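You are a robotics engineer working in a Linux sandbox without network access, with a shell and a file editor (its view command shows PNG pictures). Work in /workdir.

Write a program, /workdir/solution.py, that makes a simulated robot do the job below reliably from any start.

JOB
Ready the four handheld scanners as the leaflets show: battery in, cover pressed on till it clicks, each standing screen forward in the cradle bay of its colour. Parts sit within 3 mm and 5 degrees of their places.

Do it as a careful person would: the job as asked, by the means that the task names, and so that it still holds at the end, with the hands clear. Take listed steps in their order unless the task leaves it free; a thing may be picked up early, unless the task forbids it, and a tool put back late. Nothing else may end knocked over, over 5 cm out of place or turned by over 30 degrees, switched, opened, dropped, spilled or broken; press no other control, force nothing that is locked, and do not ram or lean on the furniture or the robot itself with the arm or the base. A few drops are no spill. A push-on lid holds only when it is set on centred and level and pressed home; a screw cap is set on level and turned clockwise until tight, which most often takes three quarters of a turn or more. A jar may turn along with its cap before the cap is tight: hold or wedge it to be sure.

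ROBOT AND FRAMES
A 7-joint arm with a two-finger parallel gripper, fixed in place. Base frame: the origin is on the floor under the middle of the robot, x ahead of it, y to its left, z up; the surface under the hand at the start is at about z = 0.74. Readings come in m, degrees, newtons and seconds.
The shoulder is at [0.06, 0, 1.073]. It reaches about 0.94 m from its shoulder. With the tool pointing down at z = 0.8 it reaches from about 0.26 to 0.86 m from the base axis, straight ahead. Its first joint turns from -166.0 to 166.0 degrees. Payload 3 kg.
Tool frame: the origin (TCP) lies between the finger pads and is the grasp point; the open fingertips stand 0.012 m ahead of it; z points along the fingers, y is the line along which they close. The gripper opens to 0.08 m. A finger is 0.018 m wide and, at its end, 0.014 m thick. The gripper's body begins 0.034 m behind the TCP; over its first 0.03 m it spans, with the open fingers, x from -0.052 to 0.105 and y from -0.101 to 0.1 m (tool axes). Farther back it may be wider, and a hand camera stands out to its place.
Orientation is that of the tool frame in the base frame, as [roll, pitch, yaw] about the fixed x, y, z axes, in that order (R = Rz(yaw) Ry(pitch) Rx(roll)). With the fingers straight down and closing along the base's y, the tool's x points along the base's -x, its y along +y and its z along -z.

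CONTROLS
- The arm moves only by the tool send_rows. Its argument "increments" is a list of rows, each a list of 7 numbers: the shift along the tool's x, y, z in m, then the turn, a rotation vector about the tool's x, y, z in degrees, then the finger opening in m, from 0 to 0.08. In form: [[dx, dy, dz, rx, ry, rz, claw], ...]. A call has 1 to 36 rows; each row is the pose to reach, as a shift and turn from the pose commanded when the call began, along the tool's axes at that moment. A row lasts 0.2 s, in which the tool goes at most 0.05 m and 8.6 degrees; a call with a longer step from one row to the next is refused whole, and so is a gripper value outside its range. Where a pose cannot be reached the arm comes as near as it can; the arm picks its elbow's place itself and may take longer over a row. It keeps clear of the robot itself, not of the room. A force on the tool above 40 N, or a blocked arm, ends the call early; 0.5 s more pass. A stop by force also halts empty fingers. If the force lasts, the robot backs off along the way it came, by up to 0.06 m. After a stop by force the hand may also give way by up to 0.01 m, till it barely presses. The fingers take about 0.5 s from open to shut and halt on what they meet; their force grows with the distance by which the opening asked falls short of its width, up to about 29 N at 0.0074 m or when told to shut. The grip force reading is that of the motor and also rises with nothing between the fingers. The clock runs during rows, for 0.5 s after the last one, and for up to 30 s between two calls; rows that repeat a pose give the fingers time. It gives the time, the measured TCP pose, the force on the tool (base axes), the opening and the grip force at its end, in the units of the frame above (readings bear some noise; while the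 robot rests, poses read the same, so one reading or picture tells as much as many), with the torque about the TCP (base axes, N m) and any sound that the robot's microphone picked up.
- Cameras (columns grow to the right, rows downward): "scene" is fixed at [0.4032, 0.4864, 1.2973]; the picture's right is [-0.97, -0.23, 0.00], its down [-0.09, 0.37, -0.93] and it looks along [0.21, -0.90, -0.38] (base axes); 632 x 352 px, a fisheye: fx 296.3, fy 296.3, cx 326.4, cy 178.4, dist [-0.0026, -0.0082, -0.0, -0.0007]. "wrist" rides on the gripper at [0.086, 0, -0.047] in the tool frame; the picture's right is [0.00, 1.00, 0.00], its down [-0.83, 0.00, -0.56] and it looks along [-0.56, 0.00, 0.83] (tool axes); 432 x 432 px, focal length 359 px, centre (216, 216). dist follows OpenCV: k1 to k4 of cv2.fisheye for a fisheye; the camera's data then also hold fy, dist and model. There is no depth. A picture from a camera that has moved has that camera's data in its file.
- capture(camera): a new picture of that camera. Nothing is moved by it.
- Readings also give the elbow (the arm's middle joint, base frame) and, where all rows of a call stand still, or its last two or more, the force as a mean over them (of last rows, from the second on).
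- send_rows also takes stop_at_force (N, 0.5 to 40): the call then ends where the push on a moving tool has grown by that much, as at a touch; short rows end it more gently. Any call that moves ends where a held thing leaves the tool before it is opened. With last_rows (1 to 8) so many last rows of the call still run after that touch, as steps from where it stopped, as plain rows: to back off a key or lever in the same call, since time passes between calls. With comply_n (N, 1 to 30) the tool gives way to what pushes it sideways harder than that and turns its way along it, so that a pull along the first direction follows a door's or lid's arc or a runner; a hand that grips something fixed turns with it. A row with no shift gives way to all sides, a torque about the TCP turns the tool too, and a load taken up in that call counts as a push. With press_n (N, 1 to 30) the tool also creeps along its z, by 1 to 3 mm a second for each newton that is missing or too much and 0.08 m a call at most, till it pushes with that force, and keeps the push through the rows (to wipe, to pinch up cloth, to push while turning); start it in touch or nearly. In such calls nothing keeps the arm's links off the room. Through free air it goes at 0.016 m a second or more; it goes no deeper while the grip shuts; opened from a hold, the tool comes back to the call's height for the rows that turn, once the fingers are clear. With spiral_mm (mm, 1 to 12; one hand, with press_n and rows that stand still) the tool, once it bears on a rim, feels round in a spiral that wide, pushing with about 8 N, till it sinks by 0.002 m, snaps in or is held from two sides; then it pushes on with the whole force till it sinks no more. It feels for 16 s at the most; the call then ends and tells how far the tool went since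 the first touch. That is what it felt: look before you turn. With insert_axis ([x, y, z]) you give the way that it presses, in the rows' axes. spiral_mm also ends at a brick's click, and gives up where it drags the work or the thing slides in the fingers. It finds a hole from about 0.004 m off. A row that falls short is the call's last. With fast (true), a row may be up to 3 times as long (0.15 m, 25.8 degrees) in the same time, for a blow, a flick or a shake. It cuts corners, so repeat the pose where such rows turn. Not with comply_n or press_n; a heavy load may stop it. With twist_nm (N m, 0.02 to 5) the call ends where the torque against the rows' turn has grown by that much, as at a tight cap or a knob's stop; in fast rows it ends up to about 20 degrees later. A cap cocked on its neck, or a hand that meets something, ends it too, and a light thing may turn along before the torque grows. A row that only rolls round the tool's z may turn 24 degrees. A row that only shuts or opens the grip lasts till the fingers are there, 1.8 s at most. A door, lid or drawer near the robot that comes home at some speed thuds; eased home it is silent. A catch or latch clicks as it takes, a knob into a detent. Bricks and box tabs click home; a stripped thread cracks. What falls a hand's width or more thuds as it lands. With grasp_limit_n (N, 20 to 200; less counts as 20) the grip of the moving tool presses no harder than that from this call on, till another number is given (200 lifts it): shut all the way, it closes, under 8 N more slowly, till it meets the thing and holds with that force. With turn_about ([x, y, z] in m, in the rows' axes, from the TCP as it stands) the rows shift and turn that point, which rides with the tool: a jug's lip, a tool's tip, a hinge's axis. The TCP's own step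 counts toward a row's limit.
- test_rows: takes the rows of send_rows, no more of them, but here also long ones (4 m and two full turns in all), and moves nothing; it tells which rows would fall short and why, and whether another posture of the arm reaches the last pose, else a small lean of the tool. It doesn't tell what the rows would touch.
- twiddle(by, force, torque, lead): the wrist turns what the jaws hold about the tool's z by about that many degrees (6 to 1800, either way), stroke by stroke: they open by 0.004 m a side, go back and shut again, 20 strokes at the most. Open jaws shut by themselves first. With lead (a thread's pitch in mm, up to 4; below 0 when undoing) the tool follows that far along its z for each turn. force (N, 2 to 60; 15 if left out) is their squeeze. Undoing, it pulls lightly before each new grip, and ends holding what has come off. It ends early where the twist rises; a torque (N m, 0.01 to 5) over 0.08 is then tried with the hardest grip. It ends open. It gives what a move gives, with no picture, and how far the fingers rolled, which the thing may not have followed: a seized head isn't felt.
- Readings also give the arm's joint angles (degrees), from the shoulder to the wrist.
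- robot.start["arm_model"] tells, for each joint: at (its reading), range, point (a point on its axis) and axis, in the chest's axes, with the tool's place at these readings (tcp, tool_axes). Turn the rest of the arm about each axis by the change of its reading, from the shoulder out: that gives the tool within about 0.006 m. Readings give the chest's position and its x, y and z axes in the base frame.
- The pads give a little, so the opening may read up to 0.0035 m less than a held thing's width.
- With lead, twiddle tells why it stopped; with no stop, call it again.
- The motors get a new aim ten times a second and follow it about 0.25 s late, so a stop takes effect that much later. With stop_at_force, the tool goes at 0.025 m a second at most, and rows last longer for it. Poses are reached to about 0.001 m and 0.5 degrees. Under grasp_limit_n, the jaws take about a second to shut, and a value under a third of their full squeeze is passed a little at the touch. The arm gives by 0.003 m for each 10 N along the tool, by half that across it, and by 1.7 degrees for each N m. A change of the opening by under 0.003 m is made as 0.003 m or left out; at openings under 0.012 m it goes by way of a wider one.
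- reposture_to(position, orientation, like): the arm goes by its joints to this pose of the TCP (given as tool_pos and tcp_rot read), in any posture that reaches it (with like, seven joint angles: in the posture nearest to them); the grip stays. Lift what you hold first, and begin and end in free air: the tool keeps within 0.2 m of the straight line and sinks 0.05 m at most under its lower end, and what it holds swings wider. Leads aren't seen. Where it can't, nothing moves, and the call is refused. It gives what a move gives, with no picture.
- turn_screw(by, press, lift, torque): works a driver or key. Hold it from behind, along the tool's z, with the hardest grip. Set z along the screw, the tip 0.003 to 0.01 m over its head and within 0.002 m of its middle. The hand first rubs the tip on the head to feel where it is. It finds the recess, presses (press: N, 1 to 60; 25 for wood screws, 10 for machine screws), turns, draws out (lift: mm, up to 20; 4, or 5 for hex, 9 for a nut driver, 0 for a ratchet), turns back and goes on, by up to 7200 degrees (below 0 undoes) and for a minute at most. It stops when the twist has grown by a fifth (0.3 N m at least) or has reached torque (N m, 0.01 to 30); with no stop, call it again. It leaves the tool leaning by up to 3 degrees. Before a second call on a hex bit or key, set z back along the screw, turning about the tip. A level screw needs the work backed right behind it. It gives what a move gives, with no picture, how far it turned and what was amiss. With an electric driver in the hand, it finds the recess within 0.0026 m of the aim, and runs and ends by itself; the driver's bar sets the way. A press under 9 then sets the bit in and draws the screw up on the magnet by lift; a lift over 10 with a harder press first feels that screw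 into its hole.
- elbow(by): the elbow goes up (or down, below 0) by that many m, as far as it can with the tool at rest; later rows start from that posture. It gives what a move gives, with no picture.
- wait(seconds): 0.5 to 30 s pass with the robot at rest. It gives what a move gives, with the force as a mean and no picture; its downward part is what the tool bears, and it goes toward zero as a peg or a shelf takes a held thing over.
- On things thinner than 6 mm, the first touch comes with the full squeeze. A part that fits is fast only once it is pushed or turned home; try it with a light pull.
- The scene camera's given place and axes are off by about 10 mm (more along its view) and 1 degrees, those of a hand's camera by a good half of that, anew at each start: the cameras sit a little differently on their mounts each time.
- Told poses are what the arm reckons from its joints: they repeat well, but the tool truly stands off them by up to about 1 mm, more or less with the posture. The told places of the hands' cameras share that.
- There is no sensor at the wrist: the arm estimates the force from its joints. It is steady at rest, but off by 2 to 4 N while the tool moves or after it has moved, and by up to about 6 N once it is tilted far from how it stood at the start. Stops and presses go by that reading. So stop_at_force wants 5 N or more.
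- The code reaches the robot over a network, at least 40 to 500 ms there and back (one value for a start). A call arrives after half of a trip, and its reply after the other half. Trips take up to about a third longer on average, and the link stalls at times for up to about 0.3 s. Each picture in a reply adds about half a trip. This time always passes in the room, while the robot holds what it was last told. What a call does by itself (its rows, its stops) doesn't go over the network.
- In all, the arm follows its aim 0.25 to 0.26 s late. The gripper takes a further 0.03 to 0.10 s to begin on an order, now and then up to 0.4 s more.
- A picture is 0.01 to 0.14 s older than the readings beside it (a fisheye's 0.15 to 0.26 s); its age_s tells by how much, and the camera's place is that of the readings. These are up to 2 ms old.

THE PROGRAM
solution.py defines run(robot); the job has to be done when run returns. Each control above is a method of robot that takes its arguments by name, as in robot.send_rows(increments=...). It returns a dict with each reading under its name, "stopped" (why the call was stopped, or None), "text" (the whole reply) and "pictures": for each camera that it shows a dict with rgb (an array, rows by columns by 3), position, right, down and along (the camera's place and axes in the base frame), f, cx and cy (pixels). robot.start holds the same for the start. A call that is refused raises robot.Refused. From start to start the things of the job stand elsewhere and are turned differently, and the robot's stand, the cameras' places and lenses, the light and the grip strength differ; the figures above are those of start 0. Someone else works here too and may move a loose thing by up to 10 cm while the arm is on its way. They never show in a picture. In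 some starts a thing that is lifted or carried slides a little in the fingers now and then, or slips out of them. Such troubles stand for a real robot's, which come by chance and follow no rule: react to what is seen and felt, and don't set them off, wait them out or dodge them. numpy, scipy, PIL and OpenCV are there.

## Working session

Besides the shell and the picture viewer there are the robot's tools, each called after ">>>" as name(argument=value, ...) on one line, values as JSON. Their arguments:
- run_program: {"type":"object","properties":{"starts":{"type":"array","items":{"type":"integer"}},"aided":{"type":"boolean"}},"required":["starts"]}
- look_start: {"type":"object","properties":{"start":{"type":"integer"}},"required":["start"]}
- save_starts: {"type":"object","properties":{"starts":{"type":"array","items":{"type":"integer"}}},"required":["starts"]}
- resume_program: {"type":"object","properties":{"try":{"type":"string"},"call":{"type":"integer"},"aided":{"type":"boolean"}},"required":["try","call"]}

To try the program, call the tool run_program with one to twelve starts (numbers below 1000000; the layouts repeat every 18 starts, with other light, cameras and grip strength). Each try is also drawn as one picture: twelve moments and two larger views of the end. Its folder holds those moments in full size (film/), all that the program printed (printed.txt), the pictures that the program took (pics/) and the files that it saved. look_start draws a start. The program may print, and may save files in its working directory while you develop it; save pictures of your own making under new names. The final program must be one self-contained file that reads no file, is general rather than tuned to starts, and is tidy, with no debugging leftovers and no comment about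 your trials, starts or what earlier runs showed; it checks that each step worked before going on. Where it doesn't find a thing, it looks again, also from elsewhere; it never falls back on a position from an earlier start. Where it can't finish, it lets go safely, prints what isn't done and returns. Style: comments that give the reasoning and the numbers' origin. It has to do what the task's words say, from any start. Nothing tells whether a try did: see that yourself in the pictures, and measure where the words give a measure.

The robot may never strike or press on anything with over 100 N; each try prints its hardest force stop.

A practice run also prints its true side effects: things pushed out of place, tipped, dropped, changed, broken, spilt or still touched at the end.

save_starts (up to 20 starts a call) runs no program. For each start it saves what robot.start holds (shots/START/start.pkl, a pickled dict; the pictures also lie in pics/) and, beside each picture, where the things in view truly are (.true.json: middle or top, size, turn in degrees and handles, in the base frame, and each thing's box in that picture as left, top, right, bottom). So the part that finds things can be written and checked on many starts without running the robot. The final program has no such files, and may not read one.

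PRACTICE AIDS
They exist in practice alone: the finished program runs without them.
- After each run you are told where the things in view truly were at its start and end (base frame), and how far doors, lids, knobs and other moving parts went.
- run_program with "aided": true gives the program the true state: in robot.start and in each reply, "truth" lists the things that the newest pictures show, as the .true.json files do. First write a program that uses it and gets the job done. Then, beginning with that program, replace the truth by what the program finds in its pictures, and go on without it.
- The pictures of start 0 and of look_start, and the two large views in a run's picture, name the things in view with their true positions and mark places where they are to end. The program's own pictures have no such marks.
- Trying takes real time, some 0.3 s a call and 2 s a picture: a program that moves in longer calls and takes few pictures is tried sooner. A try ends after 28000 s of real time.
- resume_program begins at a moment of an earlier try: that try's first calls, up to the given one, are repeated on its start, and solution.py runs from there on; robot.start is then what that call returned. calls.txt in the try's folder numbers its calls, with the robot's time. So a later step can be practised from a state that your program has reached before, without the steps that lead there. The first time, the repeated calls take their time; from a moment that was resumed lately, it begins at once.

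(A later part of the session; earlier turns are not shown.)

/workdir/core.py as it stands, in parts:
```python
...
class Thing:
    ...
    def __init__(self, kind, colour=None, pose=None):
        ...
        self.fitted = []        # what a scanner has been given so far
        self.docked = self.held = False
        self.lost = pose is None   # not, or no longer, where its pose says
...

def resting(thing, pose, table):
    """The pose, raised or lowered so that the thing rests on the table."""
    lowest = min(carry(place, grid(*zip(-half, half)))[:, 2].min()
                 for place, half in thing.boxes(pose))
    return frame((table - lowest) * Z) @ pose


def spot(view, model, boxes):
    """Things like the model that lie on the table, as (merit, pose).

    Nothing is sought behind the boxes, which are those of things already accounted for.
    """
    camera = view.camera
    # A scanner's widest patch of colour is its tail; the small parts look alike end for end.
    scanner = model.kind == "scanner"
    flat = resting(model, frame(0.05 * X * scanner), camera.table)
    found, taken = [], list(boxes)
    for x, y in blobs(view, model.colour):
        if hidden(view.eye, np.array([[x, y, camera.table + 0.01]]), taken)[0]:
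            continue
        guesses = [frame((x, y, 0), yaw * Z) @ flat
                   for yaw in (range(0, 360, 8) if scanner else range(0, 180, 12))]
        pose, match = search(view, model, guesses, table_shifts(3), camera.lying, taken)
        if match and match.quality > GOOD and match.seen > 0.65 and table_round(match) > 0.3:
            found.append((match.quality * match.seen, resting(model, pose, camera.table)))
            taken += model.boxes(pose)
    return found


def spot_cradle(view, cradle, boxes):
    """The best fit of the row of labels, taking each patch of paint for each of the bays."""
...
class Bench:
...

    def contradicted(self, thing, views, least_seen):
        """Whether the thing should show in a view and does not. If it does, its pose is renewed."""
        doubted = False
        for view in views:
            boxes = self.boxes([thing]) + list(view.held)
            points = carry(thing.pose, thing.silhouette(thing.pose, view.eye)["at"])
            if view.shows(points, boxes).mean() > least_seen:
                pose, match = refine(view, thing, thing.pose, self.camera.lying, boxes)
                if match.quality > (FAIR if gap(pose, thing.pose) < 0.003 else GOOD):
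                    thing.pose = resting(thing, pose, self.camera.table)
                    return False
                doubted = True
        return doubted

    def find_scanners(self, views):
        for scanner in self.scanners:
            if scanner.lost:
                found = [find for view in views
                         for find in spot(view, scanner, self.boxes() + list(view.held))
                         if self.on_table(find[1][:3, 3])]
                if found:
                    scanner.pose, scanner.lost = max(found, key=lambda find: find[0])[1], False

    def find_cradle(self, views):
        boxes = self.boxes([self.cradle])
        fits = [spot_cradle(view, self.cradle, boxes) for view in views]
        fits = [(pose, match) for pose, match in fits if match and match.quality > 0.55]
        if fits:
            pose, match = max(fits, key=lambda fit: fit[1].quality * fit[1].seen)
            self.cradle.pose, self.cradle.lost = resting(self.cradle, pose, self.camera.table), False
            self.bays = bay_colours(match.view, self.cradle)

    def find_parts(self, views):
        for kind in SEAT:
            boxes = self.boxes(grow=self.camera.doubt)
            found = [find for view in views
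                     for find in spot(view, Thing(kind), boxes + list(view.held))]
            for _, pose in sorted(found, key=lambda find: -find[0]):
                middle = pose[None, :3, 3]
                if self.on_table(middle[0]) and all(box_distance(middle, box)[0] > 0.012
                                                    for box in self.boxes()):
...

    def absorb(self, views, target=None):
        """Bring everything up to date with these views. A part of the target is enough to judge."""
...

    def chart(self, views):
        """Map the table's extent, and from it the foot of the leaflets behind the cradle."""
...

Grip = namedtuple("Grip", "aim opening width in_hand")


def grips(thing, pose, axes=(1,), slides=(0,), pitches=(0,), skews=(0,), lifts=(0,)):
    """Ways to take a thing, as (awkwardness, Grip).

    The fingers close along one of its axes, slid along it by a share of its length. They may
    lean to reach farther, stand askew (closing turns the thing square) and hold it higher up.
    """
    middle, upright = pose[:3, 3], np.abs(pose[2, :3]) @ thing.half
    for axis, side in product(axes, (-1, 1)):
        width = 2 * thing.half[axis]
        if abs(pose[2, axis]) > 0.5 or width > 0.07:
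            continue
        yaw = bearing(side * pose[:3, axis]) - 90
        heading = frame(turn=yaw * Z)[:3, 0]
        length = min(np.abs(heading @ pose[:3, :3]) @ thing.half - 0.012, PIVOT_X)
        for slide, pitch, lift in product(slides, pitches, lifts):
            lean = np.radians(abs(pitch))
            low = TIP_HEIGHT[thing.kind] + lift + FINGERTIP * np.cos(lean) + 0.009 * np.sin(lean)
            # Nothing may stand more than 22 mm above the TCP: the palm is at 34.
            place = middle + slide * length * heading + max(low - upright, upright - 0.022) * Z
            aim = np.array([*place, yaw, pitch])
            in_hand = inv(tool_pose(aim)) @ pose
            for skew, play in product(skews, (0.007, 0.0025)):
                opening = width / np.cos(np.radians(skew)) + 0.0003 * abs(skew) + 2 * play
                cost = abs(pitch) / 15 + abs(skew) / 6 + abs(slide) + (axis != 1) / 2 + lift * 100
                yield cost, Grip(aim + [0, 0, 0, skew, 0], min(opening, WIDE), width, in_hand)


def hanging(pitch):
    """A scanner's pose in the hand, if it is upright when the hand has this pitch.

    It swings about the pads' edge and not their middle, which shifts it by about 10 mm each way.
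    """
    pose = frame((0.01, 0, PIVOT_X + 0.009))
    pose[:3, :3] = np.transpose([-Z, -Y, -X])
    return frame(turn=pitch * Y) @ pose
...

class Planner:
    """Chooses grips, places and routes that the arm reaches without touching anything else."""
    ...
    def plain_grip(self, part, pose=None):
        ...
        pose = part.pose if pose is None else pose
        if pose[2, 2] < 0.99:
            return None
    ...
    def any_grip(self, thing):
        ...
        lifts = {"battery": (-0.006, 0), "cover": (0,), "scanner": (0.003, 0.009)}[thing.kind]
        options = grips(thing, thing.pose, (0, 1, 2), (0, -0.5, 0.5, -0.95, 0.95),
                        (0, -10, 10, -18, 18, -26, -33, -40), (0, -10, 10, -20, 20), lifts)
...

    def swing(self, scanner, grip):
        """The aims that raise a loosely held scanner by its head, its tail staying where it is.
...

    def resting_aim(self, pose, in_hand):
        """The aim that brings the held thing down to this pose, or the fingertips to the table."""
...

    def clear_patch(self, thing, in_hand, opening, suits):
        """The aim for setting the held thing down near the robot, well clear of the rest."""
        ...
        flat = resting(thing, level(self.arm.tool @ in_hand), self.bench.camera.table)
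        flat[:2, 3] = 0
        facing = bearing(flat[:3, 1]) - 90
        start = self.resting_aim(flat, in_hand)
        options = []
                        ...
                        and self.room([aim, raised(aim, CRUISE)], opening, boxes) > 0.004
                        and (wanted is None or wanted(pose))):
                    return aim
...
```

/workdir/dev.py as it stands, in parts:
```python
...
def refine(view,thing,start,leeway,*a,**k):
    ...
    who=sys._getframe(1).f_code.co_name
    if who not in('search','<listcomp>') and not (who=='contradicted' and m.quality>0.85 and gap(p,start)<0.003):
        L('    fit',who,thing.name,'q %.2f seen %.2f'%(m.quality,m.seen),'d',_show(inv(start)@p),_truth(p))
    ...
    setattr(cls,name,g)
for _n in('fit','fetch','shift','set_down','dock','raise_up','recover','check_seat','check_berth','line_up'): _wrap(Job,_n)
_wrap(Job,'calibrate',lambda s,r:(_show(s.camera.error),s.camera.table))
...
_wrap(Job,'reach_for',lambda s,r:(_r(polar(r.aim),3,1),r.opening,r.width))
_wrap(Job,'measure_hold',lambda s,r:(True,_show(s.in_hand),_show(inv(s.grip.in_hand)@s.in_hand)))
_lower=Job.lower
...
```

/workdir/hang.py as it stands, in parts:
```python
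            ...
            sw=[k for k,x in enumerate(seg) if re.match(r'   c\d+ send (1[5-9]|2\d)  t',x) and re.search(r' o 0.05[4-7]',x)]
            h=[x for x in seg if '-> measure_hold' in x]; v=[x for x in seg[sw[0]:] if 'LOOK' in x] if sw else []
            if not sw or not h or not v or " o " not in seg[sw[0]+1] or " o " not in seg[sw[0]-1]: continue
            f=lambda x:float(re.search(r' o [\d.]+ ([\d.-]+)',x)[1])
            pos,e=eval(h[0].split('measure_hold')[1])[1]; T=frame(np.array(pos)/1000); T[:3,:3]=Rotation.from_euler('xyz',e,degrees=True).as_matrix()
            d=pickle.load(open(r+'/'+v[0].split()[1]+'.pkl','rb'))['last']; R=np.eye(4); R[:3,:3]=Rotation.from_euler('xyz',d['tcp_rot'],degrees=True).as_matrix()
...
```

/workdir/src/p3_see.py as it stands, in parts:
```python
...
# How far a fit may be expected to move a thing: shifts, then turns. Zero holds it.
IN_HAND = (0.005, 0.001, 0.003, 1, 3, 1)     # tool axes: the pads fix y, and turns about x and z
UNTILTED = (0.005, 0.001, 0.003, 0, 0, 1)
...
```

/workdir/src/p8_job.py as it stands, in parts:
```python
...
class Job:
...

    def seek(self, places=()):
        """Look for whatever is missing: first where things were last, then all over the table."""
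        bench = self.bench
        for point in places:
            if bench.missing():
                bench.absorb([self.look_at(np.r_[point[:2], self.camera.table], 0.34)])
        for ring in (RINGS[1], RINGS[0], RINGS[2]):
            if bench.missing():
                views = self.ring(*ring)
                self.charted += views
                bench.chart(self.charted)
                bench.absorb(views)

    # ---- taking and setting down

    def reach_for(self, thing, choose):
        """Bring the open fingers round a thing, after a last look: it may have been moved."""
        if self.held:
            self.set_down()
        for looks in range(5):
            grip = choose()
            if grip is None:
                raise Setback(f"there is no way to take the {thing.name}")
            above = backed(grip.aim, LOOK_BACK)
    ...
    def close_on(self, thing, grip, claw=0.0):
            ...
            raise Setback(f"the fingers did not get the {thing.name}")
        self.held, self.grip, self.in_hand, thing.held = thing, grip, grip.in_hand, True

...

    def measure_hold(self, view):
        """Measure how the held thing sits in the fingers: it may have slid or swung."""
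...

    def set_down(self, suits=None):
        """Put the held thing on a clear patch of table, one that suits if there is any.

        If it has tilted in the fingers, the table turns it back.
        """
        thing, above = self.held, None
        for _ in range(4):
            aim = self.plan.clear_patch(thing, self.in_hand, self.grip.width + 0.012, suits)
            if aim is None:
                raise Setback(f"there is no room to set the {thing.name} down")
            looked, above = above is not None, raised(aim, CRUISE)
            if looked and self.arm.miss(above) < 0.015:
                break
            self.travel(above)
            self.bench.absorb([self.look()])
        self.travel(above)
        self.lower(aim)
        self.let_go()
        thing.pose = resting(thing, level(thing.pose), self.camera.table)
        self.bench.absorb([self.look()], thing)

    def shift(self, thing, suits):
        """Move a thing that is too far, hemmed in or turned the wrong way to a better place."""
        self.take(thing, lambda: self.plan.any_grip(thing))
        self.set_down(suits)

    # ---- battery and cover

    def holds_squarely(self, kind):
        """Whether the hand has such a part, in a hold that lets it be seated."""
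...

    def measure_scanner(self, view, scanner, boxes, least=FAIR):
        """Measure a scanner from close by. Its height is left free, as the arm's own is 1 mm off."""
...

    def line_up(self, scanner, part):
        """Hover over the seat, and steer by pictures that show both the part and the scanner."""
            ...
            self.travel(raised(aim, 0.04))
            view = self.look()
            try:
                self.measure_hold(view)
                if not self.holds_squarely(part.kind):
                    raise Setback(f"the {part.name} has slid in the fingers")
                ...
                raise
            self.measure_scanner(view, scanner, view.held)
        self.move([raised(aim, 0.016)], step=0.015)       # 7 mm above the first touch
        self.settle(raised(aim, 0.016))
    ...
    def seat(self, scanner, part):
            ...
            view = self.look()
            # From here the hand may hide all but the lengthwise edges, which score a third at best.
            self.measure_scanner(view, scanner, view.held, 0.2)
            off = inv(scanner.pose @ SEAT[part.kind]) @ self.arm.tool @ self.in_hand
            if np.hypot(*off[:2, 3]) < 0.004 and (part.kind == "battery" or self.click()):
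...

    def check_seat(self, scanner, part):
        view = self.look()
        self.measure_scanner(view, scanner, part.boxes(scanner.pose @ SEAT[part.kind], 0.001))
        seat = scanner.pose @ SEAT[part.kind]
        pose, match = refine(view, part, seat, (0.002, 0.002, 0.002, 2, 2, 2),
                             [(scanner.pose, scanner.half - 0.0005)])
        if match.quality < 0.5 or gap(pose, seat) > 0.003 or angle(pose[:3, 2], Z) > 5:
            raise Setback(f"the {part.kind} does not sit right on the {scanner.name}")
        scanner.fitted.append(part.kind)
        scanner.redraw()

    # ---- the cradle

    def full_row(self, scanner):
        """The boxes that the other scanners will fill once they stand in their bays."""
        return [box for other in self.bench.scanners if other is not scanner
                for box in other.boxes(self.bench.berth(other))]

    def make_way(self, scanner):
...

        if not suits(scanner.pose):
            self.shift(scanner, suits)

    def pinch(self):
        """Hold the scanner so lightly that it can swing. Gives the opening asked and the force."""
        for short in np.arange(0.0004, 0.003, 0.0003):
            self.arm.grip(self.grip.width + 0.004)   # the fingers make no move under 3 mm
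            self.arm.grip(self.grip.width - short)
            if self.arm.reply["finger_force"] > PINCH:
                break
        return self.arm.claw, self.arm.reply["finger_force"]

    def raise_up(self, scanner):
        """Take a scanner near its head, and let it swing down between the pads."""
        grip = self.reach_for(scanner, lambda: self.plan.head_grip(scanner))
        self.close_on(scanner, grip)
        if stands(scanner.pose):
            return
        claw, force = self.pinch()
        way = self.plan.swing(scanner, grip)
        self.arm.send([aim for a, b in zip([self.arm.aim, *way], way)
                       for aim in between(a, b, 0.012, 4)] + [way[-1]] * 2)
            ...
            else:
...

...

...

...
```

View /workdir/tmp/a.png

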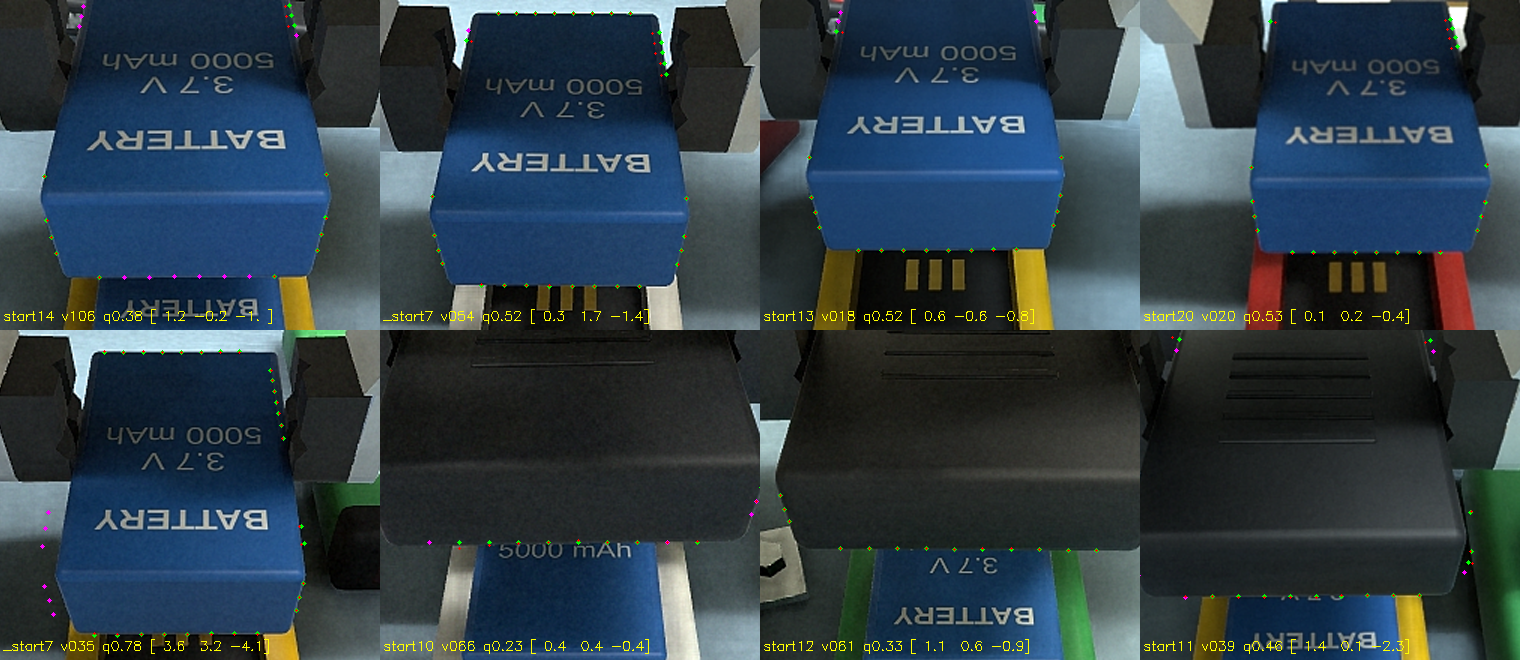

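```bash
cd /workdir && cat > tmp/e.py <<'EOF'
import sys; sys.path.insert(0,'/workdir')
from ed import *
between(P3,"    @property\n    def quality(self):","    def misfit(",'''    @property
    def agrees(self):
        """For each point, from 0 to 1, whether the picture has its edge where it should be."""
        return self.weight * ramp(np.abs(self.offset) / self.slack, 2, 1)

    @property
    def share(self):
        return self.agrees.sum() / max(len(self.points), 5)

    @property
    def quality(self):
        """The share of agreeing points, the worse of lengthwise and crosswise edges counting double.

        Or else a scanner that is shifted along itself, or taken end for end, would seem to fit.
        """
        lengthwise = np.abs(self.points["along"][:, 0]) > 0.5
        shares = [self.agrees[group].sum() / max(group.sum(), 5)
                  for group in (lengthwise, ~lengthwise)]
        return (sum(shares) + min(shares)) / 3

''')
EOF
python3 tmp/e.py && sh mk.sh && cat > tmp/t.py <<'EOF'
exec(open('/workdir/held.py').read())
H=pickle.load(open('tmp/held.pkl','rb'))
res={}
shifts = grid(np.arange(-6, 7), [0], np.arange(-2, 6)) * 0.002
for r,name,kind,p,tilt,first in H:
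    if not first or tilt>5: continue
    v,b=loadstate(r+'/'+name+'.pkl'); T=Thing(kind); ax=v.tool[:3,:3]
    for off in ((0,0,0),(0.005,0,-0.004),(-0.007,0,-0.002)):
      ih=frame(off)@v.in_hand
      for key in ('ref','search','search+y'):
        lee=(0.005,0,0.002,0,0,0)
        if key=='ref': q,m=refine(v,T,v.tool@ih,lee,(),ax)
        else: q,m=search(v,T,[v.tool@ih],shifts@ax.T,lee,(),ax)
        if m is None: print('none',r,name); continue
        if key=='search+y': q,m=refine(v,T,q,(0.001,0.0005,0.001,0,0,0),(),ax,(2.5,2.5))
        e=((inv(v.tool)@q)[:3,3]-p)*1000
        res.setdefault((kind,off[0],key),[]).append([*e,m.share])
for k,A in res.items():
    A=np.array(A); w=np.argsort(np.abs(A[:,0]))[-4:]; print(*k,'mean',np.round(A.mean(0),2),'sd',np.round(A.std(0)[:3],2),'x worst',np.round(A[w,0],1),np.round(A[w,3],2),'low',np.round(np.sort(A[:,3])[:4],2))
EOF
python3 tmp/t.py
```

```text
1710 solution.py
battery 0 ref mean [ 0.16 -0.06 -0.29  0.71] sd [1.13 0.49 1.17] x worst [-2.2  2.3 -2.8  3.4] [0.58 0.75 0.69 0.58] low [0.46 0.47 0.48 0.48]
battery 0 search mean [-0.14 -0.06  0.59  0.69] sd [1.62 0.49 1.65] x worst [-3.5 -3.5  4.8  5.6] [0.68 0.7  0.55 0.54] low [0.37 0.38 0.39 0.39]
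battery 0 search+y mean [0.08 0.09 0.33 0.79] sd [1.58 0.71 1.62] x worst [-3.4 -3.5  5.2  5.6] [0.64 0.65 0.62 0.55] low [0.36 0.37 0.38 0.41]
battery 0.005 ref mean [ 0.87 -0.06 -1.07  0.71] sd [1.09 0.49 1.16] x worst [3.1 3.4 4.5 5. ] [0.75 0.58 0.75 0.58] low [0.45 0.48 0.49 0.5 ]
battery 0.005 search mean [-0.01 -0.06  0.42  0.69] sd [1.95 0.49 1.58] x worst [5.  5.6 5.6 5.7] [0.39 0.4  0.54 0.39] low [0.26 0.38 0.39 0.39]
battery 0.005 search+y mean [0.23 0.09 0.14 0.79] sd [1.9  0.74 1.54] x worst [5.2 5.6 5.7 6. ] [0.62 0.55 0.39 0.45] low [0.24 0.39 0.4  0.4 ]
battery -0.007 ref mean [-0.59 -0.06 -0.24  0.59] sd [1.44 0.49 1.63] x worst [-3.2 -3.5 -3.5 -4.4] [0.23 0.25 0.21 0.14] low [0.14 0.21 0.21 0.21]
battery -0.007 search mean [-0.18 -0.06  0.65  0.69] sd [1.62 0.49 1.69] x worst [-3.5 -3.5  4.8  5.6] [0.68 0.7  0.56 0.54] low [0.33 0.38 0.39 0.39]
battery -0.007 search+y mean [0.06 0.11 0.36 0.8 ] sd [1.56 0.71 1.66] x worst [-3.4 -3.5  5.2  5.6] [0.64 0.65 0.62 0.55] low [0.35 0.36 0.4  0.41]
cover 0 ref mean [ 0.52 -0.04 -1.    0.76] sd [1.09 0.44 1.28] x worst [ 2.7 -2.9 -3.4  3.5] [0.7  0.64 0.73 0.69] low [0.47 0.52 0.55 0.56]
cover 0 search mean [-0.67 -0.04 -0.51  0.74] sd [2.73 0.44 1.95] x worst [ -8.7  -8.9 -10.3 -10.9] [0.7  0.19 0.19 0.76] low [0.19 0.19 0.45 0.48]
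cover 0 search+y mean [-0.38  0.02 -0.84  0.84] sd [2.78 0.64 1.85] x worst [ -8.6  -9.  -11.2 -11.2] [0.7  0.2  0.43 0.81] low [0.2  0.43 0.55 0.6 ]
cover 0.005 ref mean [ 1.44 -0.04 -2.04  0.75] sd [1.35 0.44 1.64] x worst [3.4 3.8 6.8 7.5] [0.59 0.69 0.58 0.66] low [0.45 0.51 0.54 0.54]
cover 0.005 search mean [-0.45 -0.04 -0.91  0.75] sd [2.29 0.44 1.8 ] x worst [ -5.4  -7.1  -8.1 -10.9] [0.36 0.48 0.43 0.76] low [0.36 0.43 0.48 0.48]
cover 0.005 search+y mean [-0.17  0.04 -1.22  0.85] sd [2.21 0.62 1.68] x worst [ -4.9  -6.6  -8.2 -11.2] [0.66 0.52 0.45 0.81] low [0.45 0.52 0.53 0.54]
cover -0.007 ref mean [-5.73 -0.04 -4.52  0.42] sd [2.48 0.44 1.92] x worst [ -9.5  -9.9 -10.9 -11.2] [0.44 0.34 0.76 0.65] low [0.13 0.15 0.16 0.18]
cover -0.007 search mean [-1.52 -0.04 -0.49  0.73] sd [3.81 0.44 1.87] x worst [-11.7 -12.  -12.3 -13.7] [0.45 0.69 0.82 0.6 ] low [0.3  0.33 0.41 0.45]
cover -0.007 search+y mean [-1.25  0.03 -0.82  0.82] sd [3.97 0.6  1.8 ] x worst [-12.2 -12.4 -12.7 -13.3] [0.7  0.47 0.83 0.61] low [0.33 0.41 0.45 0.47]
```

```bash
cd /workdir && cat > tmp/t.py <<'EOF'
exec(open('/workdir/held.py').read())
H=pickle.load(open('tmp/held.pkl','rb'))
res={}
def measure(v,T,ih,zl):
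    ax=v.tool[:3,:3]; lee=(0.005,0.001,zl,0,0,0)
    fits=[refine(v,T,v.tool@frame(s*X)@ih,lee,(),ax) for s in (0,-0.004,0.004,-0.008,0.008)]
    sc=[m.quality-0.15*(i>0)-(abs((inv(v.tool)@p)[1,3])>0.0015) for i,(p,m) in enumerate(fits)]
    p,m=fits[int(np.argmax(sc))]
    ok=m.share>0.5 and max(sc)>-0.1
    return (inv(v.tool)@p if ok else ih),m,ok
for r,name,kind,p,tilt,first in H:
    if not first or tilt>5: continue
    v,b=loadstate(r+'/'+name+'.pkl'); T=Thing(kind)
    for off in ((0,0,0),(0.005,0,0),(-0.007,0,0),(0,0,-0.003)):
      for zl in (0.0005,0.002):
        h,m,ok=measure(v,T,frame(off)@v.in_hand,zl)
        res.setdefault((kind,off,zl),[]).append([*((h[:3,3]-p)*1000),m.share,ok])
for k,A in res.items():
    A=np.array(A); w=np.argsort(np.abs(A[:,0]))[-5:]; print(*k,'mean',np.round(A.mean(0),2),'sd',np.round(A.std(0)[:3],2),'x worst',np.round(A[w,0],1),'n>2.2:',(np.abs(A[:,0]-0.4)>2.2).sum())
EOF
python3 tmp/t.py
```

```text
battery (0, 0, 0) 0.0005 mean [ 0.45  0.09 -0.75  0.82  0.91] sd [0.64 0.78 0.65] x worst [1.3 1.4 1.5 1.6 1.8] n>2.2: 0
battery (0, 0, 0) 0.002 mean [ 0.29  0.08 -0.54  0.82  0.91] sd [0.68 0.76 0.93] x worst [1.3 1.3 1.5 1.6 1.7] n>2.2: 0
battery (0.005, 0, 0) 0.0005 mean [ 1.06  0.08 -0.78  0.8   0.9 ] sd [1.76 0.77 0.66] x worst [5.7 5.9 5.9 5.9 6.1] n>2.2: 11
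battery (0.005, 0, 0) 0.002 mean [ 0.89  0.07 -0.5   0.81  0.91] sd [1.78 0.75 1.09] x worst [5.7 5.9 5.9 5.9 6.1] n>2.2: 10
battery (-0.007, 0, 0) 0.0005 mean [-0.32  0.08 -0.74  0.82  0.9 ] sd [2.26 0.76 0.65] x worst [-6.3 -6.5 -7.  -8.1 -8.1] n>2.2: 9
battery (-0.007, 0, 0) 0.002 mean [-1.01  0.07  0.01  0.8   0.93] sd [3.85 0.76 1.45] x worst [ -6.1  -6.3  -8.1 -22.1 -23.1] n>2.2: 13
battery (0, 0, -0.003) 0.0005 mean [ 1.45  0.01 -2.43  0.75  0.86] sd [1.2  0.85 1.42] x worst [4.1 4.2 4.3 4.3 4.7] n>2.2: 13
battery (0, 0, -0.003) 0.002 mean [ 0.33  0.06 -0.87  0.82  0.91] sd [0.69 0.76 1.42] x worst [1.4 1.4 1.5 1.6 1.8] n>2.2: 0
cover (0, 0, 0) 0.0005 mean [ 0.55  0.1  -1.02  0.88  1.  ] sd [0.71 0.75 0.75] x worst [1.4 1.4 1.6 1.6 4. ] n>2.2: 1
cover (0, 0, 0) 0.002 mean [ 0.53  0.09 -0.99  0.89  1.  ] sd [0.61 0.73 0.64] x worst [1.3 1.4 1.6 1.6 1.7] n>2.2: 0
cover (0.005, 0, 0) 0.0005 mean [ 0.85  0.08 -0.99  0.86  0.95] sd [1.31 0.73 0.79] x worst [4.  4.8 4.8 5.5 6.5] n>2.2: 5
cover (0.005, 0, 0) 0.002 mean [ 0.94  0.05 -0.94  0.86  0.92] sd [1.45 0.7  0.61] x worst [4.8 5.1 5.3 5.5 6.5] n>2.2: 6
cover (-0.007, 0, 0) 0.0005 mean [ 0.36  0.1  -1.02  0.88  1.  ] sd [1.61 0.75 0.76] x worst [  1.4   1.6   1.6   4.  -11.9] n>2.2: 2
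cover (-0.007, 0, 0) 0.002 mean [ 0.22  0.06 -0.97  0.87  0.96] sd [1.6  0.71 0.64] x worst [ 1.6  1.7 -6.5 -7.2 -7.2] n>2.2: 3
cover (0, 0, -0.003) 0.0005 mean [ 1.34  0.11 -2.32  0.81  0.92] sd [0.96 0.78 1.4 ] x worst [2.9 2.9 3.3 3.8 4.5] n>2.2: 7
cover (0, 0, -0.003) 0.002 mean [ 0.58  0.09 -1.05  0.89  1.  ] sd [0.69 0.72 0.73] x worst [1.4 1.6 1.7 2.4 2.8] n>2.2: 1
```

```bash
cd /workdir && cp -r src tmp/src_016 && cat > tmp/e.py <<'EOF'
import sys; sys.path.insert(0,'/workdir')
from ed import *
# ---- seeing
between(P3,"IN_HAND = (","ANYHOW",'''SWUNG = (0.005, 0.001, 0.003, 1, 3, 1)       # tool axes: the pads fix y, and turns about x and z
SLID = (0.005, 0.001, 0.002, 0, 0, 0)
''')
between(P4,"def resting(","def spot(",'''def resting(thing, pose, table):
    """The pose, raised or lowered so that the thing rests on the table."""
    lowest = min(carry(place, grid(*zip(-half, half)))[:, 2].min()
                 for place, half in thing.boxes(pose))
    return frame((table - lowest) * Z) @ pose


def tilt(pose):
    """How far the most nearly upright axis is from upright."""
    return np.degrees(np.arccos(min(np.abs(pose[2, :3]).max(), 1)))


def level(pose):
    """The pose with its most nearly upright axis set quite upright."""
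    axis = np.abs(pose[2, :3]).argmax()
    pivot = np.cross(pose[:3, axis] * np.sign(pose[2, axis]), Z)
    turn = pivot / (np.linalg.norm(pivot) + 1e-12) * tilt(pose)
    return nudge(pose, np.r_[0, 0, 0, turn], np.eye(3))


def settled(thing, pose, table):
    """The pose set flat on the table if it is nearly so. If not, the thing rests on something."""
    flat = resting(thing, level(pose), table)
    return flat if tilt(pose) < 4 and gap(flat, pose) < 0.006 else pose


''')
sub(P4,"def spot_cradle(",'''def spot_fallen(view, model, point, boxes):
    """The best fit, on the line of sight to the point, of a thing that may have landed anyhow."""
    table, scanner = view.camera.table, model.kind == "scanner"
    if scanner:       # either face up, propped up or on its tail
        turns = grid((0, 180), range(-90, 46, 15), range(0, 360, 10))
    else:             # on a scanner, or half on it
        turns = grid((-25, 0, 25), (-25, 0, 25), range(0, 180, 12))
    guesses = []
    for turn, rise in product(turns, (0,) if scanner else (0, 0.018)):
        pose = frame(turn=Rotation.from_euler("xyz", turn, degrees=True).as_rotvec(degrees=True))
        height = resting(model, pose, table + rise)[2, 3]
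        pose[:3, 3] = point + (view.eye - point) * (height - point[2]) / (view.eye[2] - point[2])
        guesses.append(pose)
    pose, match = search(view, model, guesses, table_shifts(5), ANYHOW, boxes, keep=12)
    if match is None or match.quality < GOOD or match.seen < 0.5:
        return []
    # It must rest on something: a fit that floats is that of a larger thing farther off.
    points = carry(pose, model.outline["at"])
    if min([points[:, 2].min() - table] + [box_distance(points, box).min() for box in boxes]) > 0.008:
        return []
    return [(match.quality * match.seen, settled(model, pose, table))]


def spot_cradle(''')
# ---- bench
between(P6,"    def contradicted(","    def find_cradle(",'''    def contradicted(self, thing, views, least_seen):
        """Whether the thing should show in a view and does not. If it does, its pose is renewed."""
        doubted = False
        leeway = self.camera.lying if tilt(thing.pose) < 1 else ANYHOW
        for view in views:
            boxes = self.boxes([thing]) + list(view.held)
            points = carry(thing.pose, thing.silhouette(thing.pose, view.eye)["at"])
            if view.shows(points, boxes).mean() > least_seen:
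                pose, match = refine(view, thing, thing.pose, leeway, boxes)
                if match.quality > (FAIR if gap(pose, thing.pose) < 0.003 else GOOD):
                    thing.pose = settled(thing, pose, self.camera.table)
                    return False
                doubted = True
        return doubted

    def in_berth(self, scanner, view):
        """Whether the view shows the scanner in its bay, within the 3 mm and 5 degrees allowed."""
        berth = self.berth(scanner)
        pose, match = refine(view, scanner, berth, (0.003, 0.003, 0.003, 3, 3, 3),
                             self.boxes([scanner], -0.001) + list(view.held))
        scanner.docked = (match.quality > FAIR and gap(pose, berth) < 0.003
                          and angle(pose[:3, 0], Z) < 5)
        if scanner.docked:
            scanner.pose, scanner.lost = berth, False
        return scanner.docked

    def odd_patches(self, view, boxes):
        """Middles (x, y) of the patches on the table that nothing known accounts for."""
        cells, pixels = view.from_above
        points = np.c_[PLAN_AXIS[cells], np.full(len(cells), self.camera.table + 0.01)]
        odd = (view.read("table", pixels) < 0.3) & ~hidden(view.eye, points, boxes)
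        sheet = np.zeros_like(self.inland, np.uint8)
        sheet[tuple(cells[odd & self.on_table(points)].T)] = 1
        sheet = cv2.morphologyEx(sheet, cv2.MORPH_OPEN, np.ones((4, 4)))
        _, _, sizes, middles = cv2.connectedComponentsWithStats(sheet)
        # From a third of a battery up to three scanners.
        wanted = np.abs(sizes[:, cv2.CC_STAT_AREA] * CELL ** 2 - 0.013) < 0.0123
        return list(PLAN_AXIS[0] + CELL * middles[wanted, ::-1])

    def fallen(self, model, view):
        """Fits, as (merit, pose), of a thing that may have been dropped."""
        boxes = self.boxes(grow=0.002) + list(view.held)
        places = self.odd_patches(view, boxes)
        if model.kind != "scanner":       # on top of a scanner, only its colour gives it away
            places += [place for place in blobs(view, model.colour)
                       if any(np.hypot(*(place - scanner.pose[:2, 3])) < 0.09
                              for scanner in self.scanners if not scanner.lost)]
        return [find for place in places
                for find in spot_fallen(view, model, np.r_[place, self.camera.table + 0.01], boxes)]

    def find_scanners(self, views):
        for scanner in self.scanners:
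            if not scanner.lost or scanner.handled and any(self.in_berth(scanner, v) for v in views):
                continue
            found = [find for view in views
                     for find in spot(view, scanner, self.boxes() + list(view.held))]
            if scanner.handled:
                found += [find for view in views for find in self.fallen(scanner, view)]
            found = [find for find in found if self.on_table(find[1][:3, 3])]
            if found:
                scanner.pose, scanner.lost = max(found, key=lambda find: find[0])[1], False

''')
between(P6,"    def absorb(","    def chart(",'''    def find_fallen_parts(self, views):
        for kind in SEAT.keys() & self.missing():
            found = [find for view in views for find in self.fallen(Thing(kind), view)]
            if found:
                self.parts.append(Thing(kind, pose=max(found, key=lambda find: find[0])[1]))

    def absorb(self, views, target=None):
        """Bring everything up to date with these views. A part of the target is enough to judge."""
        self.forget(lambda thing: self.contradicted(thing, views, 0.4 if thing is target else 0.75))
        self.find_scanners(views)
        self.find_parts(views)

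''')
sub(P2,"self.docked = self.held = False","self.docked = self.held = self.handled = False")
# ---- planning
between(P7,"def grips(","class Planner:",'''def grips(thing, pose, axes=(1,), slides=(0,), pitches=(0,), skews=(0,), lifts=(0,)):
    """Ways to take a thing, as (awkwardness, Grip).

    The fingers close along its x or y axis, slid along the other by a share of its length. They
    may lean to reach farther, stand askew (closing turns the thing square) and hold it higher up.
    """
    for axis, side in product(axes, (-1, 1)):
        width = 2 * thing.half[axis]
        if abs(pose[2, axis]) > 0.5 or width > 0.07:
            continue
        yaw = bearing(side * pose[:3, axis]) - 90
        along = pose[:3, 1 - axis] * min(thing.half[1 - axis] - 0.012, PIVOT_X)
        for slide, pitch, lift in product(slides, pitches, lifts):
            lean = np.radians(abs(pitch))
            low = TIP_HEIGHT[thing.kind] + lift + FINGERTIP * np.cos(lean) + 0.009 * np.sin(lean)
            aim = np.array([*(pose[:3, 3] + slide * along + (low - thing.half[2]) * Z), yaw, pitch])
            in_hand = inv(tool_pose(aim)) @ pose
            for skew, play in product(skews, (0.007, 0.0025)):
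                opening = width / np.cos(np.radians(skew)) + 0.0003 * abs(skew) + 2 * play
                cost = abs(pitch) / 15 + abs(skew) / 6 + abs(slide) + (axis != 1) / 2 + lift * 100
                yield cost, Grip(aim + [0, 0, 0, skew, 0], min(opening, WIDE), width, in_hand)


def hanging(pitch):
    """A scanner's pose in the hand, if it is upright when the hand has this pitch.

    It swings about the pads' edge and not their middle, which shifts it by about 10 mm each way.
    """
    pose = frame((0.01, 0, PIVOT_X + 0.009))
    pose[:3, :3] = np.transpose([-Z, -Y, -X])
    return frame(turn=pitch * Y) @ pose


''')
sub(P7,'''Grip = namedtuple("Grip", "aim opening width in_hand")
''','''Grip = namedtuple("Grip", "aim opening width in_hand")
# The grip that a hanging scanner is brought back to when it is laid down on its screen.
LAID = Grip(np.zeros(5), WIDE, 2 * HALF["scanner"][1], frame((-PIVOT_X, 0, 0.005), 180 * X))
''')
sub(P7,"        if pose[2, 2] < 0.99:","        if angle(pose[:3, 2], Z) > 3:")
sub(P7,"options = grips(thing, thing.pose, (0, 1, 2),","options = grips(thing, thing.pose, (0, 1),")
between(P7,"    def swing(","    def resting_aim(",'''    def swing(self, scanner, grip, up_to=60):
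        """The aims that raise a scanner by its head to this slope, its tail staying where it is.

        The hand leans as it rises, so that the scanner ends at the angle that its bay calls for.
        """
        tail = grip.in_hand[:3, 0] * -1
        way = tool_pose(grip.aim)[:3, :3] @ tail
        # With the camera at the head end the fingertips swing forward, else backward.
        lean = self.dock_pitch(scanner) - np.sign(tail[0]) * HANG_SHORT
        aims = []
        for slope in range(12, up_to + 1, 12):
            arm = np.interp(slope, (0, 60), (PIVOT_X, hanging(0)[2, 3])) + scanner.half[0]
            shift = arm * ((1 - np.cos(np.radians(slope))) * way + np.sin(np.radians(slope)) * Z)
            aims.append(grip.aim + [*shift, 0, lean * min(slope / 60, 1)])
        return aims + [raised(aims[-1], 0.012)]

    def head_grip(self, scanner, pose=None, others=()):
        """A grip near the head from which the scanner swings down with its screen to the camera."""
        pose = scanner.pose if pose is None else pose
        options = [(cost, grip) for cost, grip in grips(scanner, pose, slides=(-1, 1))
                   if inv(grip.in_hand)[0, 3] > 0 and grip.in_hand[1, 1] < 0
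                   and abs(pose[2, 2]) > 0.99]
        boxes = self.bench.boxes([scanner]) + list(others)
        return self.best_grip(options, boxes, 0.003, lambda grip: self.swing(scanner, grip))

''')
between(P7,"    def clear_patch(","        flat[:2, 3] = 0",'''    def clear_patch(self, thing, grip, suits):
        """The aim for setting the held thing down near the robot, well clear of the rest."""
        boxes, opening = self.bench.boxes(), grip.width + 0.012
        flat = resting(thing, level(tool_pose(grip.aim) @ grip.in_hand), self.bench.camera.table)
''')
sub(P7,"start = self.resting_aim(flat, in_hand)","start = self.resting_aim(flat, grip.in_hand)")
# ---- job
between(P8,"    def seek(","    # ---- taking",'''    def seek(self, places=()):
        """Look for whatever is missing: first where things were last, then all over the table."""
        bench = self.bench
        for point in places:
            if bench.missing():
                views = [self.look_at(np.r_[point[:2], self.camera.table], 0.34)]
                bench.absorb(views)
                bench.find_fallen_parts(views)
        for ring in (RINGS[1], RINGS[0], RINGS[2]):
            if bench.missing():
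                views = self.ring(*ring)
                self.charted += views
                bench.chart(self.charted)
                bench.absorb(views)
                if places:
                    bench.find_fallen_parts(views)

''')
sub(P8,'''        if self.held:
            self.set_down()
        for looks in range(5):''','''        self.set_down()
        for looks in range(5):''')
sub(P8,"self.held, self.grip, self.in_hand, thing.held = thing, grip, grip.in_hand, True","self.held, self.grip, self.in_hand = thing, grip, grip.in_hand\n        thing.held = thing.handled = True")
between(P8,"    def measure_hold(","    def shift(",'''    def set_down(self, suits=None):
        """Put whatever is held on a clear patch of table, one that suits if there is any."""
        thing, plan, way = self.held, self.plan, None
        if thing is None:
            return
        # A scanner would topple from its tail. The swing is undone, the table turning it back.
        hangs = thing.kind == "scanner" and abs(self.in_hand[2, 0]) > 0.7
        grip = LAID if hangs else self.grip
        suits = suits or hangs and (lambda pose: plan.head_grip(thing, pose))
        for _ in range(4):
            aim = plan.clear_patch(thing, grip, suits)
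            if aim is None:
                raise Setback(f"there is no room to set the {thing.name} down")
            looked = way is not None
            way = plan.swing(thing, grip._replace(aim=aim), 84) if hangs else [raised(aim, CRUISE)]
            if looked and self.arm.miss(way[-1]) < 0.015:
                break
            self.travel(way[-1])
            self.bench.absorb([self.look()])
        if hangs:
            self.move(way[::-1], step=0.01, turn=4)
        self.lower(aim, 15 if hangs else TOUCH)
        self.in_hand = grip.in_hand
        self.let_go()
        thing.pose = resting(thing, level(thing.pose), self.camera.table)
        self.bench.absorb([self.look()], thing)

''')
sub(P7,"and (wanted is None or wanted(pose))","and (not wanted or wanted(pose))")
between(P8,"    def holds_squarely(","    def measure_scanner(",'''    def measure_part(self, view):
        """Measure how the held part sits in the fingers: it may have slid.

        Too little of it shows to tell a tilt. If it is too dark to make out, it is taken not to
        have moved; the height at which it touches down will tell otherwise.
        """
        part, tool, best = self.held, view.tool, -1
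        for guess in [frame(x * X) @ self.in_hand for x in (0, -0.004, 0.004, -0.008, 0.008)]:
            pose, match = refine(view, part, tool @ guess, SLID, (), tool[:3, :3])
            in_hand = inv(tool) @ pose
            # The pads centre it, so a fit to one side has caught a wrong edge.
            if abs(in_hand[1, 3]) < 0.0015 and match.share > 0.4 and match.quality > best + 0.15:
                self.in_hand, best = in_hand, match.quality
        view.held = part.boxes(tool @ self.in_hand, 0.002)

    def holds_squarely(self, kind):
        """Whether the hand has such a part, in a hold that lets it be seated."""
        if self.held is None or self.held.kind != kind or self.grip.width != 2 * HALF[kind][1]:
            return False
        x, _, z = carry(inv(self.in_hand), FINGERTIP * Z)
        tips = z + HALF[kind][2] - TIP_HEIGHT[kind]      # how much higher than they should be
        return angle(self.in_hand[:3, 2], -Z) < 4 and abs(x) < 0.01 and -0.003 < tips < 0.005

    def fetch(self, kind):
        """Take a loose part by the plain grip, moving it within reach first if need be."""
        plan = self.plan
        self.set_down()
        for _ in range(3):
            parts = sorted(self.bench.loose(kind), key=lambda part: polar(aim_of(part.pose))[0])
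            # One that has landed on something else is in the way, and so goes first.
            parts = [part for part in parts if part.pose[2, 3] > self.camera.table + 0.012] or parts
            part = next((part for part in parts if plan.plain_grip(part)), None)
            if part:
                return self.take(part, lambda: plan.plain_grip(part))
            part = next((part for part in parts if plan.any_grip(part)), None)
            if part:
                self.shift(part, lambda pose: plan.plain_grip(part, pose))
        raise Setback(f"no {kind} can be reached")

''')
between(P8,"    def measure_scanner(","    def line_up(",'''    def measure_scanner(self, view, scanner, boxes):
        """Measure a scanner from close by. Its height is left free, as the arm's own is 1 mm off."""
        pose, match = refine(view, scanner, scanner.pose, self.camera.lying,
                             self.bench.boxes([scanner]) + boxes)
        # From very close the hand may hide all but the lengthwise edges.
        same = gap(pose, scanner.pose) < 0.003 and (match.quality if match.seen > 0.35
                                                    else match.share) > FAIR
        if not same and match.quality < GOOD:
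            scanner.lost = True
            raise Setback(f"the {scanner.name} is no longer where it was")
        scanner.pose = pose

''')
between(P8,"            try:\n                self.measure_hold(view)","            self.measure_scanner(view, scanner, view.held)\n        self.move(",'''            self.measure_part(view)
            if not self.holds_squarely(part.kind):
                raise Setback(f"the {part.name} has slid in the fingers")
''')
sub(P8,'''            # From here the hand may hide all but the lengthwise edges, which score a third at best.
            self.measure_scanner(view, scanner, view.held, 0.2)
''','''            self.measure_scanner(view, scanner, view.held)
''')
sub(P8,'''        self.let_go()
        self.bench.parts.remove(part)
        self.check_seat(scanner, part)
''','''        self.let_go()
        self.check_seat(scanner, part)
        self.bench.parts.remove(part)
        scanner.fitted.append(kind)
        scanner.redraw()
''')
between(P8,"    def check_seat(","    # ---- the cradle",'''    def check_seat(self, scanner, part):
        """See that the part sits as it should. If not, it counts as a loose one again."""
        view = self.look()
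        try:
            self.measure_scanner(view, scanner, part.boxes(scanner.pose @ SEAT[part.kind], 0.001))
        except Setback:
            return        # moved since, with the part: it will be looked for with the part on
        seat = scanner.pose @ SEAT[part.kind]
        part.pose, match = refine(view, part, seat, (0.002, 0.002, 0.002, 2, 2, 2),
                                  [(scanner.pose, scanner.half - 0.0005)])
        askew = gap(part.pose, seat) > 0.003 or tilt(part.pose) > 5
        # A black cover may be hard to make out, but its click outweighs a poor picture.
        if askew and match.quality > GOOD or part.kind == "battery" and (askew or match.quality < FAIR):
            part.lost = match.quality < FAIR
            raise Setback(f"the {part.kind} does not sit right on the {scanner.name}")

''')
between(P8,"    def pinch(","    def lean(",'''    def pinch(self):
        """Hold the scanner so lightly that it can swing. The grip goes in steps of about 3 N."""
        for short in np.arange(0.0004, 0.003, 0.0003):
            self.arm.grip(self.grip.width + 0.004)   # the fingers make no move under 3 mm
            self.arm.grip(self.grip.width - short)
            if self.arm.reply["finger_force"] > PINCH:
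                break

    def measure_hang(self, view):
        """Measure how the scanner hangs in the fingers. Gives the pitch that sets it upright."""
        scanner, tool, axes = self.held, view.tool, view.tool[:3, :3]
        pose, match = refine(view, scanner, tool @ self.in_hand, SWUNG, (), axes)
        if match.quality < GOOD:
            # Beyond these angles its screen would be seen edge on, and fit any line.
            guesses = [tool @ hanging(pitch) for pitch in range(-28, 41, 4)]
            shifts = grid(range(-6, 7), [0], range(-5, 7)) * 0.002 @ axes.T
            other, rival = search(view, scanner, guesses, shifts, SWUNG, (), axes)
            if rival and rival.quality > match.quality:
                pose, match = other, rival
        if match.quality < FAIR:
            raise Setback(f"the {scanner.name} cannot be made out in the fingers")
        self.in_hand = inv(tool) @ pose
        view.held = scanner.boxes(pose, 0.002)
        return bearing(-self.in_hand[2::-2, 0])

    def raise_up(self, scanner):
        """Take a scanner near its head, and let it swing down between the pads."""
        grip = self.reach_for(scanner, lambda: self.plan.head_grip(scanner))
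        self.close_on(scanner, grip)
        self.pinch()
        way, wanted = self.plan.swing(scanner, grip), self.plan.dock_pitch(scanner)
        self.in_hand = hanging(wanted)
        try:
            self.arm.send([aim for a, b in zip([self.arm.aim, *way], way)
                           for aim in between(a, b, 0.012, 4)] + [way[-1]] * 2)
            self.check_hold()
            for again in (True, True, False):
                pitch = self.measure_hang(self.look())
                # Straighten up on the spot: a wrist that has passed through straight must return so.
                self.lean(pitch)
                if not again or all(self.plan.dock_aim(scanner, frame(turn=spare * Y) @ self.in_hand)
                                    is not None for spare in (-2, 2)):
                    break
                self.turn_on_tail(wanted)
        finally:
            if self.held:
                self.arm.grip(0)

    def turn_on_tail(self, pitch):
        """Stand the loosely held scanner on the table, which keeps it upright as the hand leans."""
        pose = self.arm.tool @ self.in_hand
        # Going 2 mm too far, and 3 mm more on the way, only slides it deeper between the pads.
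        down = raised(self.arm.aim, resting(self.held, pose, self.camera.table)[2, 3] - pose[2, 3] - 0.002)
        leant = raised(np.r_[down[:4], pitch], -0.003)
        self.move([down, leant, raised(leant, 0.015)], step=0.004, turn=2.5)
        self.in_hand = hanging(pitch)

''')
sub(P8,'''                view = self.look()
                self.measure_hold(view)
                pose, match = refine(view, cradle''','''                view = self.look()
                self.measure_hang(view)
                pose, match = refine(view, cradle''')
between(P8,"        self.check_berth(scanner, self.look())","    # ---- the whole",'''        if not bench.in_berth(scanner, self.look()):
            scanner.lost = True
            raise Setback(f"the {scanner.name} does not stand right in its bay")

''')
sub(P8,'''        bench, cradle = self.bench, self.bench.cradle
        self.make_way(scanner)
''','''        bench, cradle = self.bench, self.bench.cradle
        if scanner.docked:        # it slipped, but into its place
            return
        self.make_way(scanner)
''')
sub(P8,"        if not suits(scanner.pose):\n            self.shift(scanner, suits)","        self.set_down()\n        if not scanner.lost and not suits(scanner.pose):\n            self.shift(scanner, suits)\n        if scanner.lost:\n            raise Setback(f\"the {scanner.name} is not where it was put\")")
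sub(P8,'''        if self.held:
            self.set_down()
''','''''') if '''        if self.held:
            self.set_down()
''' in open('/workdir/'+P8).read() else None
sub('dev.py',"'check_seat','check_berth','line_up'","'check_seat','line_up','turn_on_tail'")
sub('dev.py',"_wrap(Job,'measure_hold',lambda s,r:(True,_show(s.in_hand),_show(inv(s.grip.in_hand)@s.in_hand)))","for _n in('measure_part','measure_hang'): _wrap(Job,_n,lambda s,r:(True,_show(s.in_hand),0))")
sub('dev.py',"if who not in('search','<listcomp>') and","if who not in('search','<listcomp>','measure_part') and")
EOF
python3 tmp/e.py && sh mk.sh && sed -i 's/MEASURE_HOLD/MEASURE_/; s/-> measure_hold \\(/-> measure_\\w+ \\(/' seg.py why.py && sed -i "s/'-> measure_hold'/'-> measure_hang'/; s/split('measure_hold')/split('measure_hang')/" hang.py && cat > tmp/t.py <<'EOF'
exec(open('/workdir/off.py').read())
def test(r,name,what,fix=None):
    v,b=loadstate(r+'/'+name+'.pkl'); b.inland=np.ones((len(PLAN_AXIS),)*2,np.float32); b.bays=dict(zip(COLOURS,BAYS_Y))
    sv=[loadstate(f)[0] for f in sorted(glob.glob(r+'/v00[1-7].pkl'))]
    for s in sv: s.camera=v.camera
    b.chart(sv)
    if what in COLOURS: T=[s for s in b.scanners if s.colour==what][0]; T.lost=True; key=what
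    else: T=Thing(what); key={'battery':'blue','cover':'cover'}[what]
    t0=time.time(); f=b.fallen(T,v); print(r[5:],name,what,'%.1fs'%(time.time()-t0),len(b.odd_patches(v,b.boxes(grow=.002))),end=' ')
    for m,p in f:
        t=min([t for t in v.truth if key in t['name']],key=lambda t:np.linalg.norm(p[:3,3]-t['centre']))
        print('merit %.2f'%m,np.round((p[:3,3]-t['centre'])*1000,1),'tilt %.0f/%d'%(angle(p[:3,2],Z),t['tilt']),end='; ')
    print()
for n in ('v080','v081','v082','v083','v084','v086'): test('runs/016_start16',n,'white')
for n in ('v073','v074','v075'): test('runs/015_start5',n,'yellow')
for n in ('v028','v029','v030','v031'): test('runs/016_start14',n,'battery')
for n in ('v023','v024','v025'): test('runs/016_start23',n,'battery')
for n in ('v056','v057','v058'): test('runs/016_start15',n,'cover')
EOF
python3 tmp/t.py
```

```text
1808 solution.py
016_start16 v080 white 3.1s 2 merit 0.90 [-0.6  1.1  1.2] tilt 180/180; merit 0.85 [2.3 4.4 1.2] tilt 180/180; 
016_start16 v081 white 3.0s 2 merit 0.91 [-0.1  1.8  1.2] tilt 180/180; 
016_start16 v082 white 3.0s 2 merit 0.89 [-0.2  2.1  1.2] tilt 180/180; 
016_start16 v083 white 2.7s 2 merit 0.85 [-0.7  1.   1.2] tilt 180/180; 
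016_start16 v084 white 3.0s 2 merit 0.93 [-0.2  2.2  1.2] tilt 180/180; 
016_start16 v086 white 0.1s 0 
015_start5 v073 yellow 2.4s 2 merit 0.66 [0.7 0.2 0.9] tilt 180/180; merit 0.66 [0.7 0.2 0.9] tilt 180/180; 
015_start5 v074 yellow 2.9s 2 merit 0.87 [0.7 0.1 0.9] tilt 180/180; 
015_start5 v075 yellow 0.1s 0 
016_start14 v028 battery 0.3s 0 merit 0.84 [-1.  -0.6  1.4] tilt 8/8; 
016_start14 v029 battery 0.3s 0 merit 0.97 [ 1.6 -0.3  0.8] tilt 17/8; 
016_start14 v030 battery 0.1s 0 
016_start14 v031 battery 0.1s 0 
016_start23 v023 battery 0.3s 0 merit 0.83 [0.3 1.3 1. ] tilt 12/9; 
016_start23 v024 battery 0.6s 0 merit 0.49 [ 2.8 -1.3 32.9] tilt 24/0; merit 0.57 [-3.2  0.1  0.6] tilt 28/9; 
016_start23 v025 battery 0.1s 0 
016_start15 v056 cover 2.1s 1 
016_start15 v057 cover 0.1s 0 
016_start15 v058 cover 0.6s 1 merit 0.57 [-12.5  -6.3  21.2] tilt 9/0; 
```

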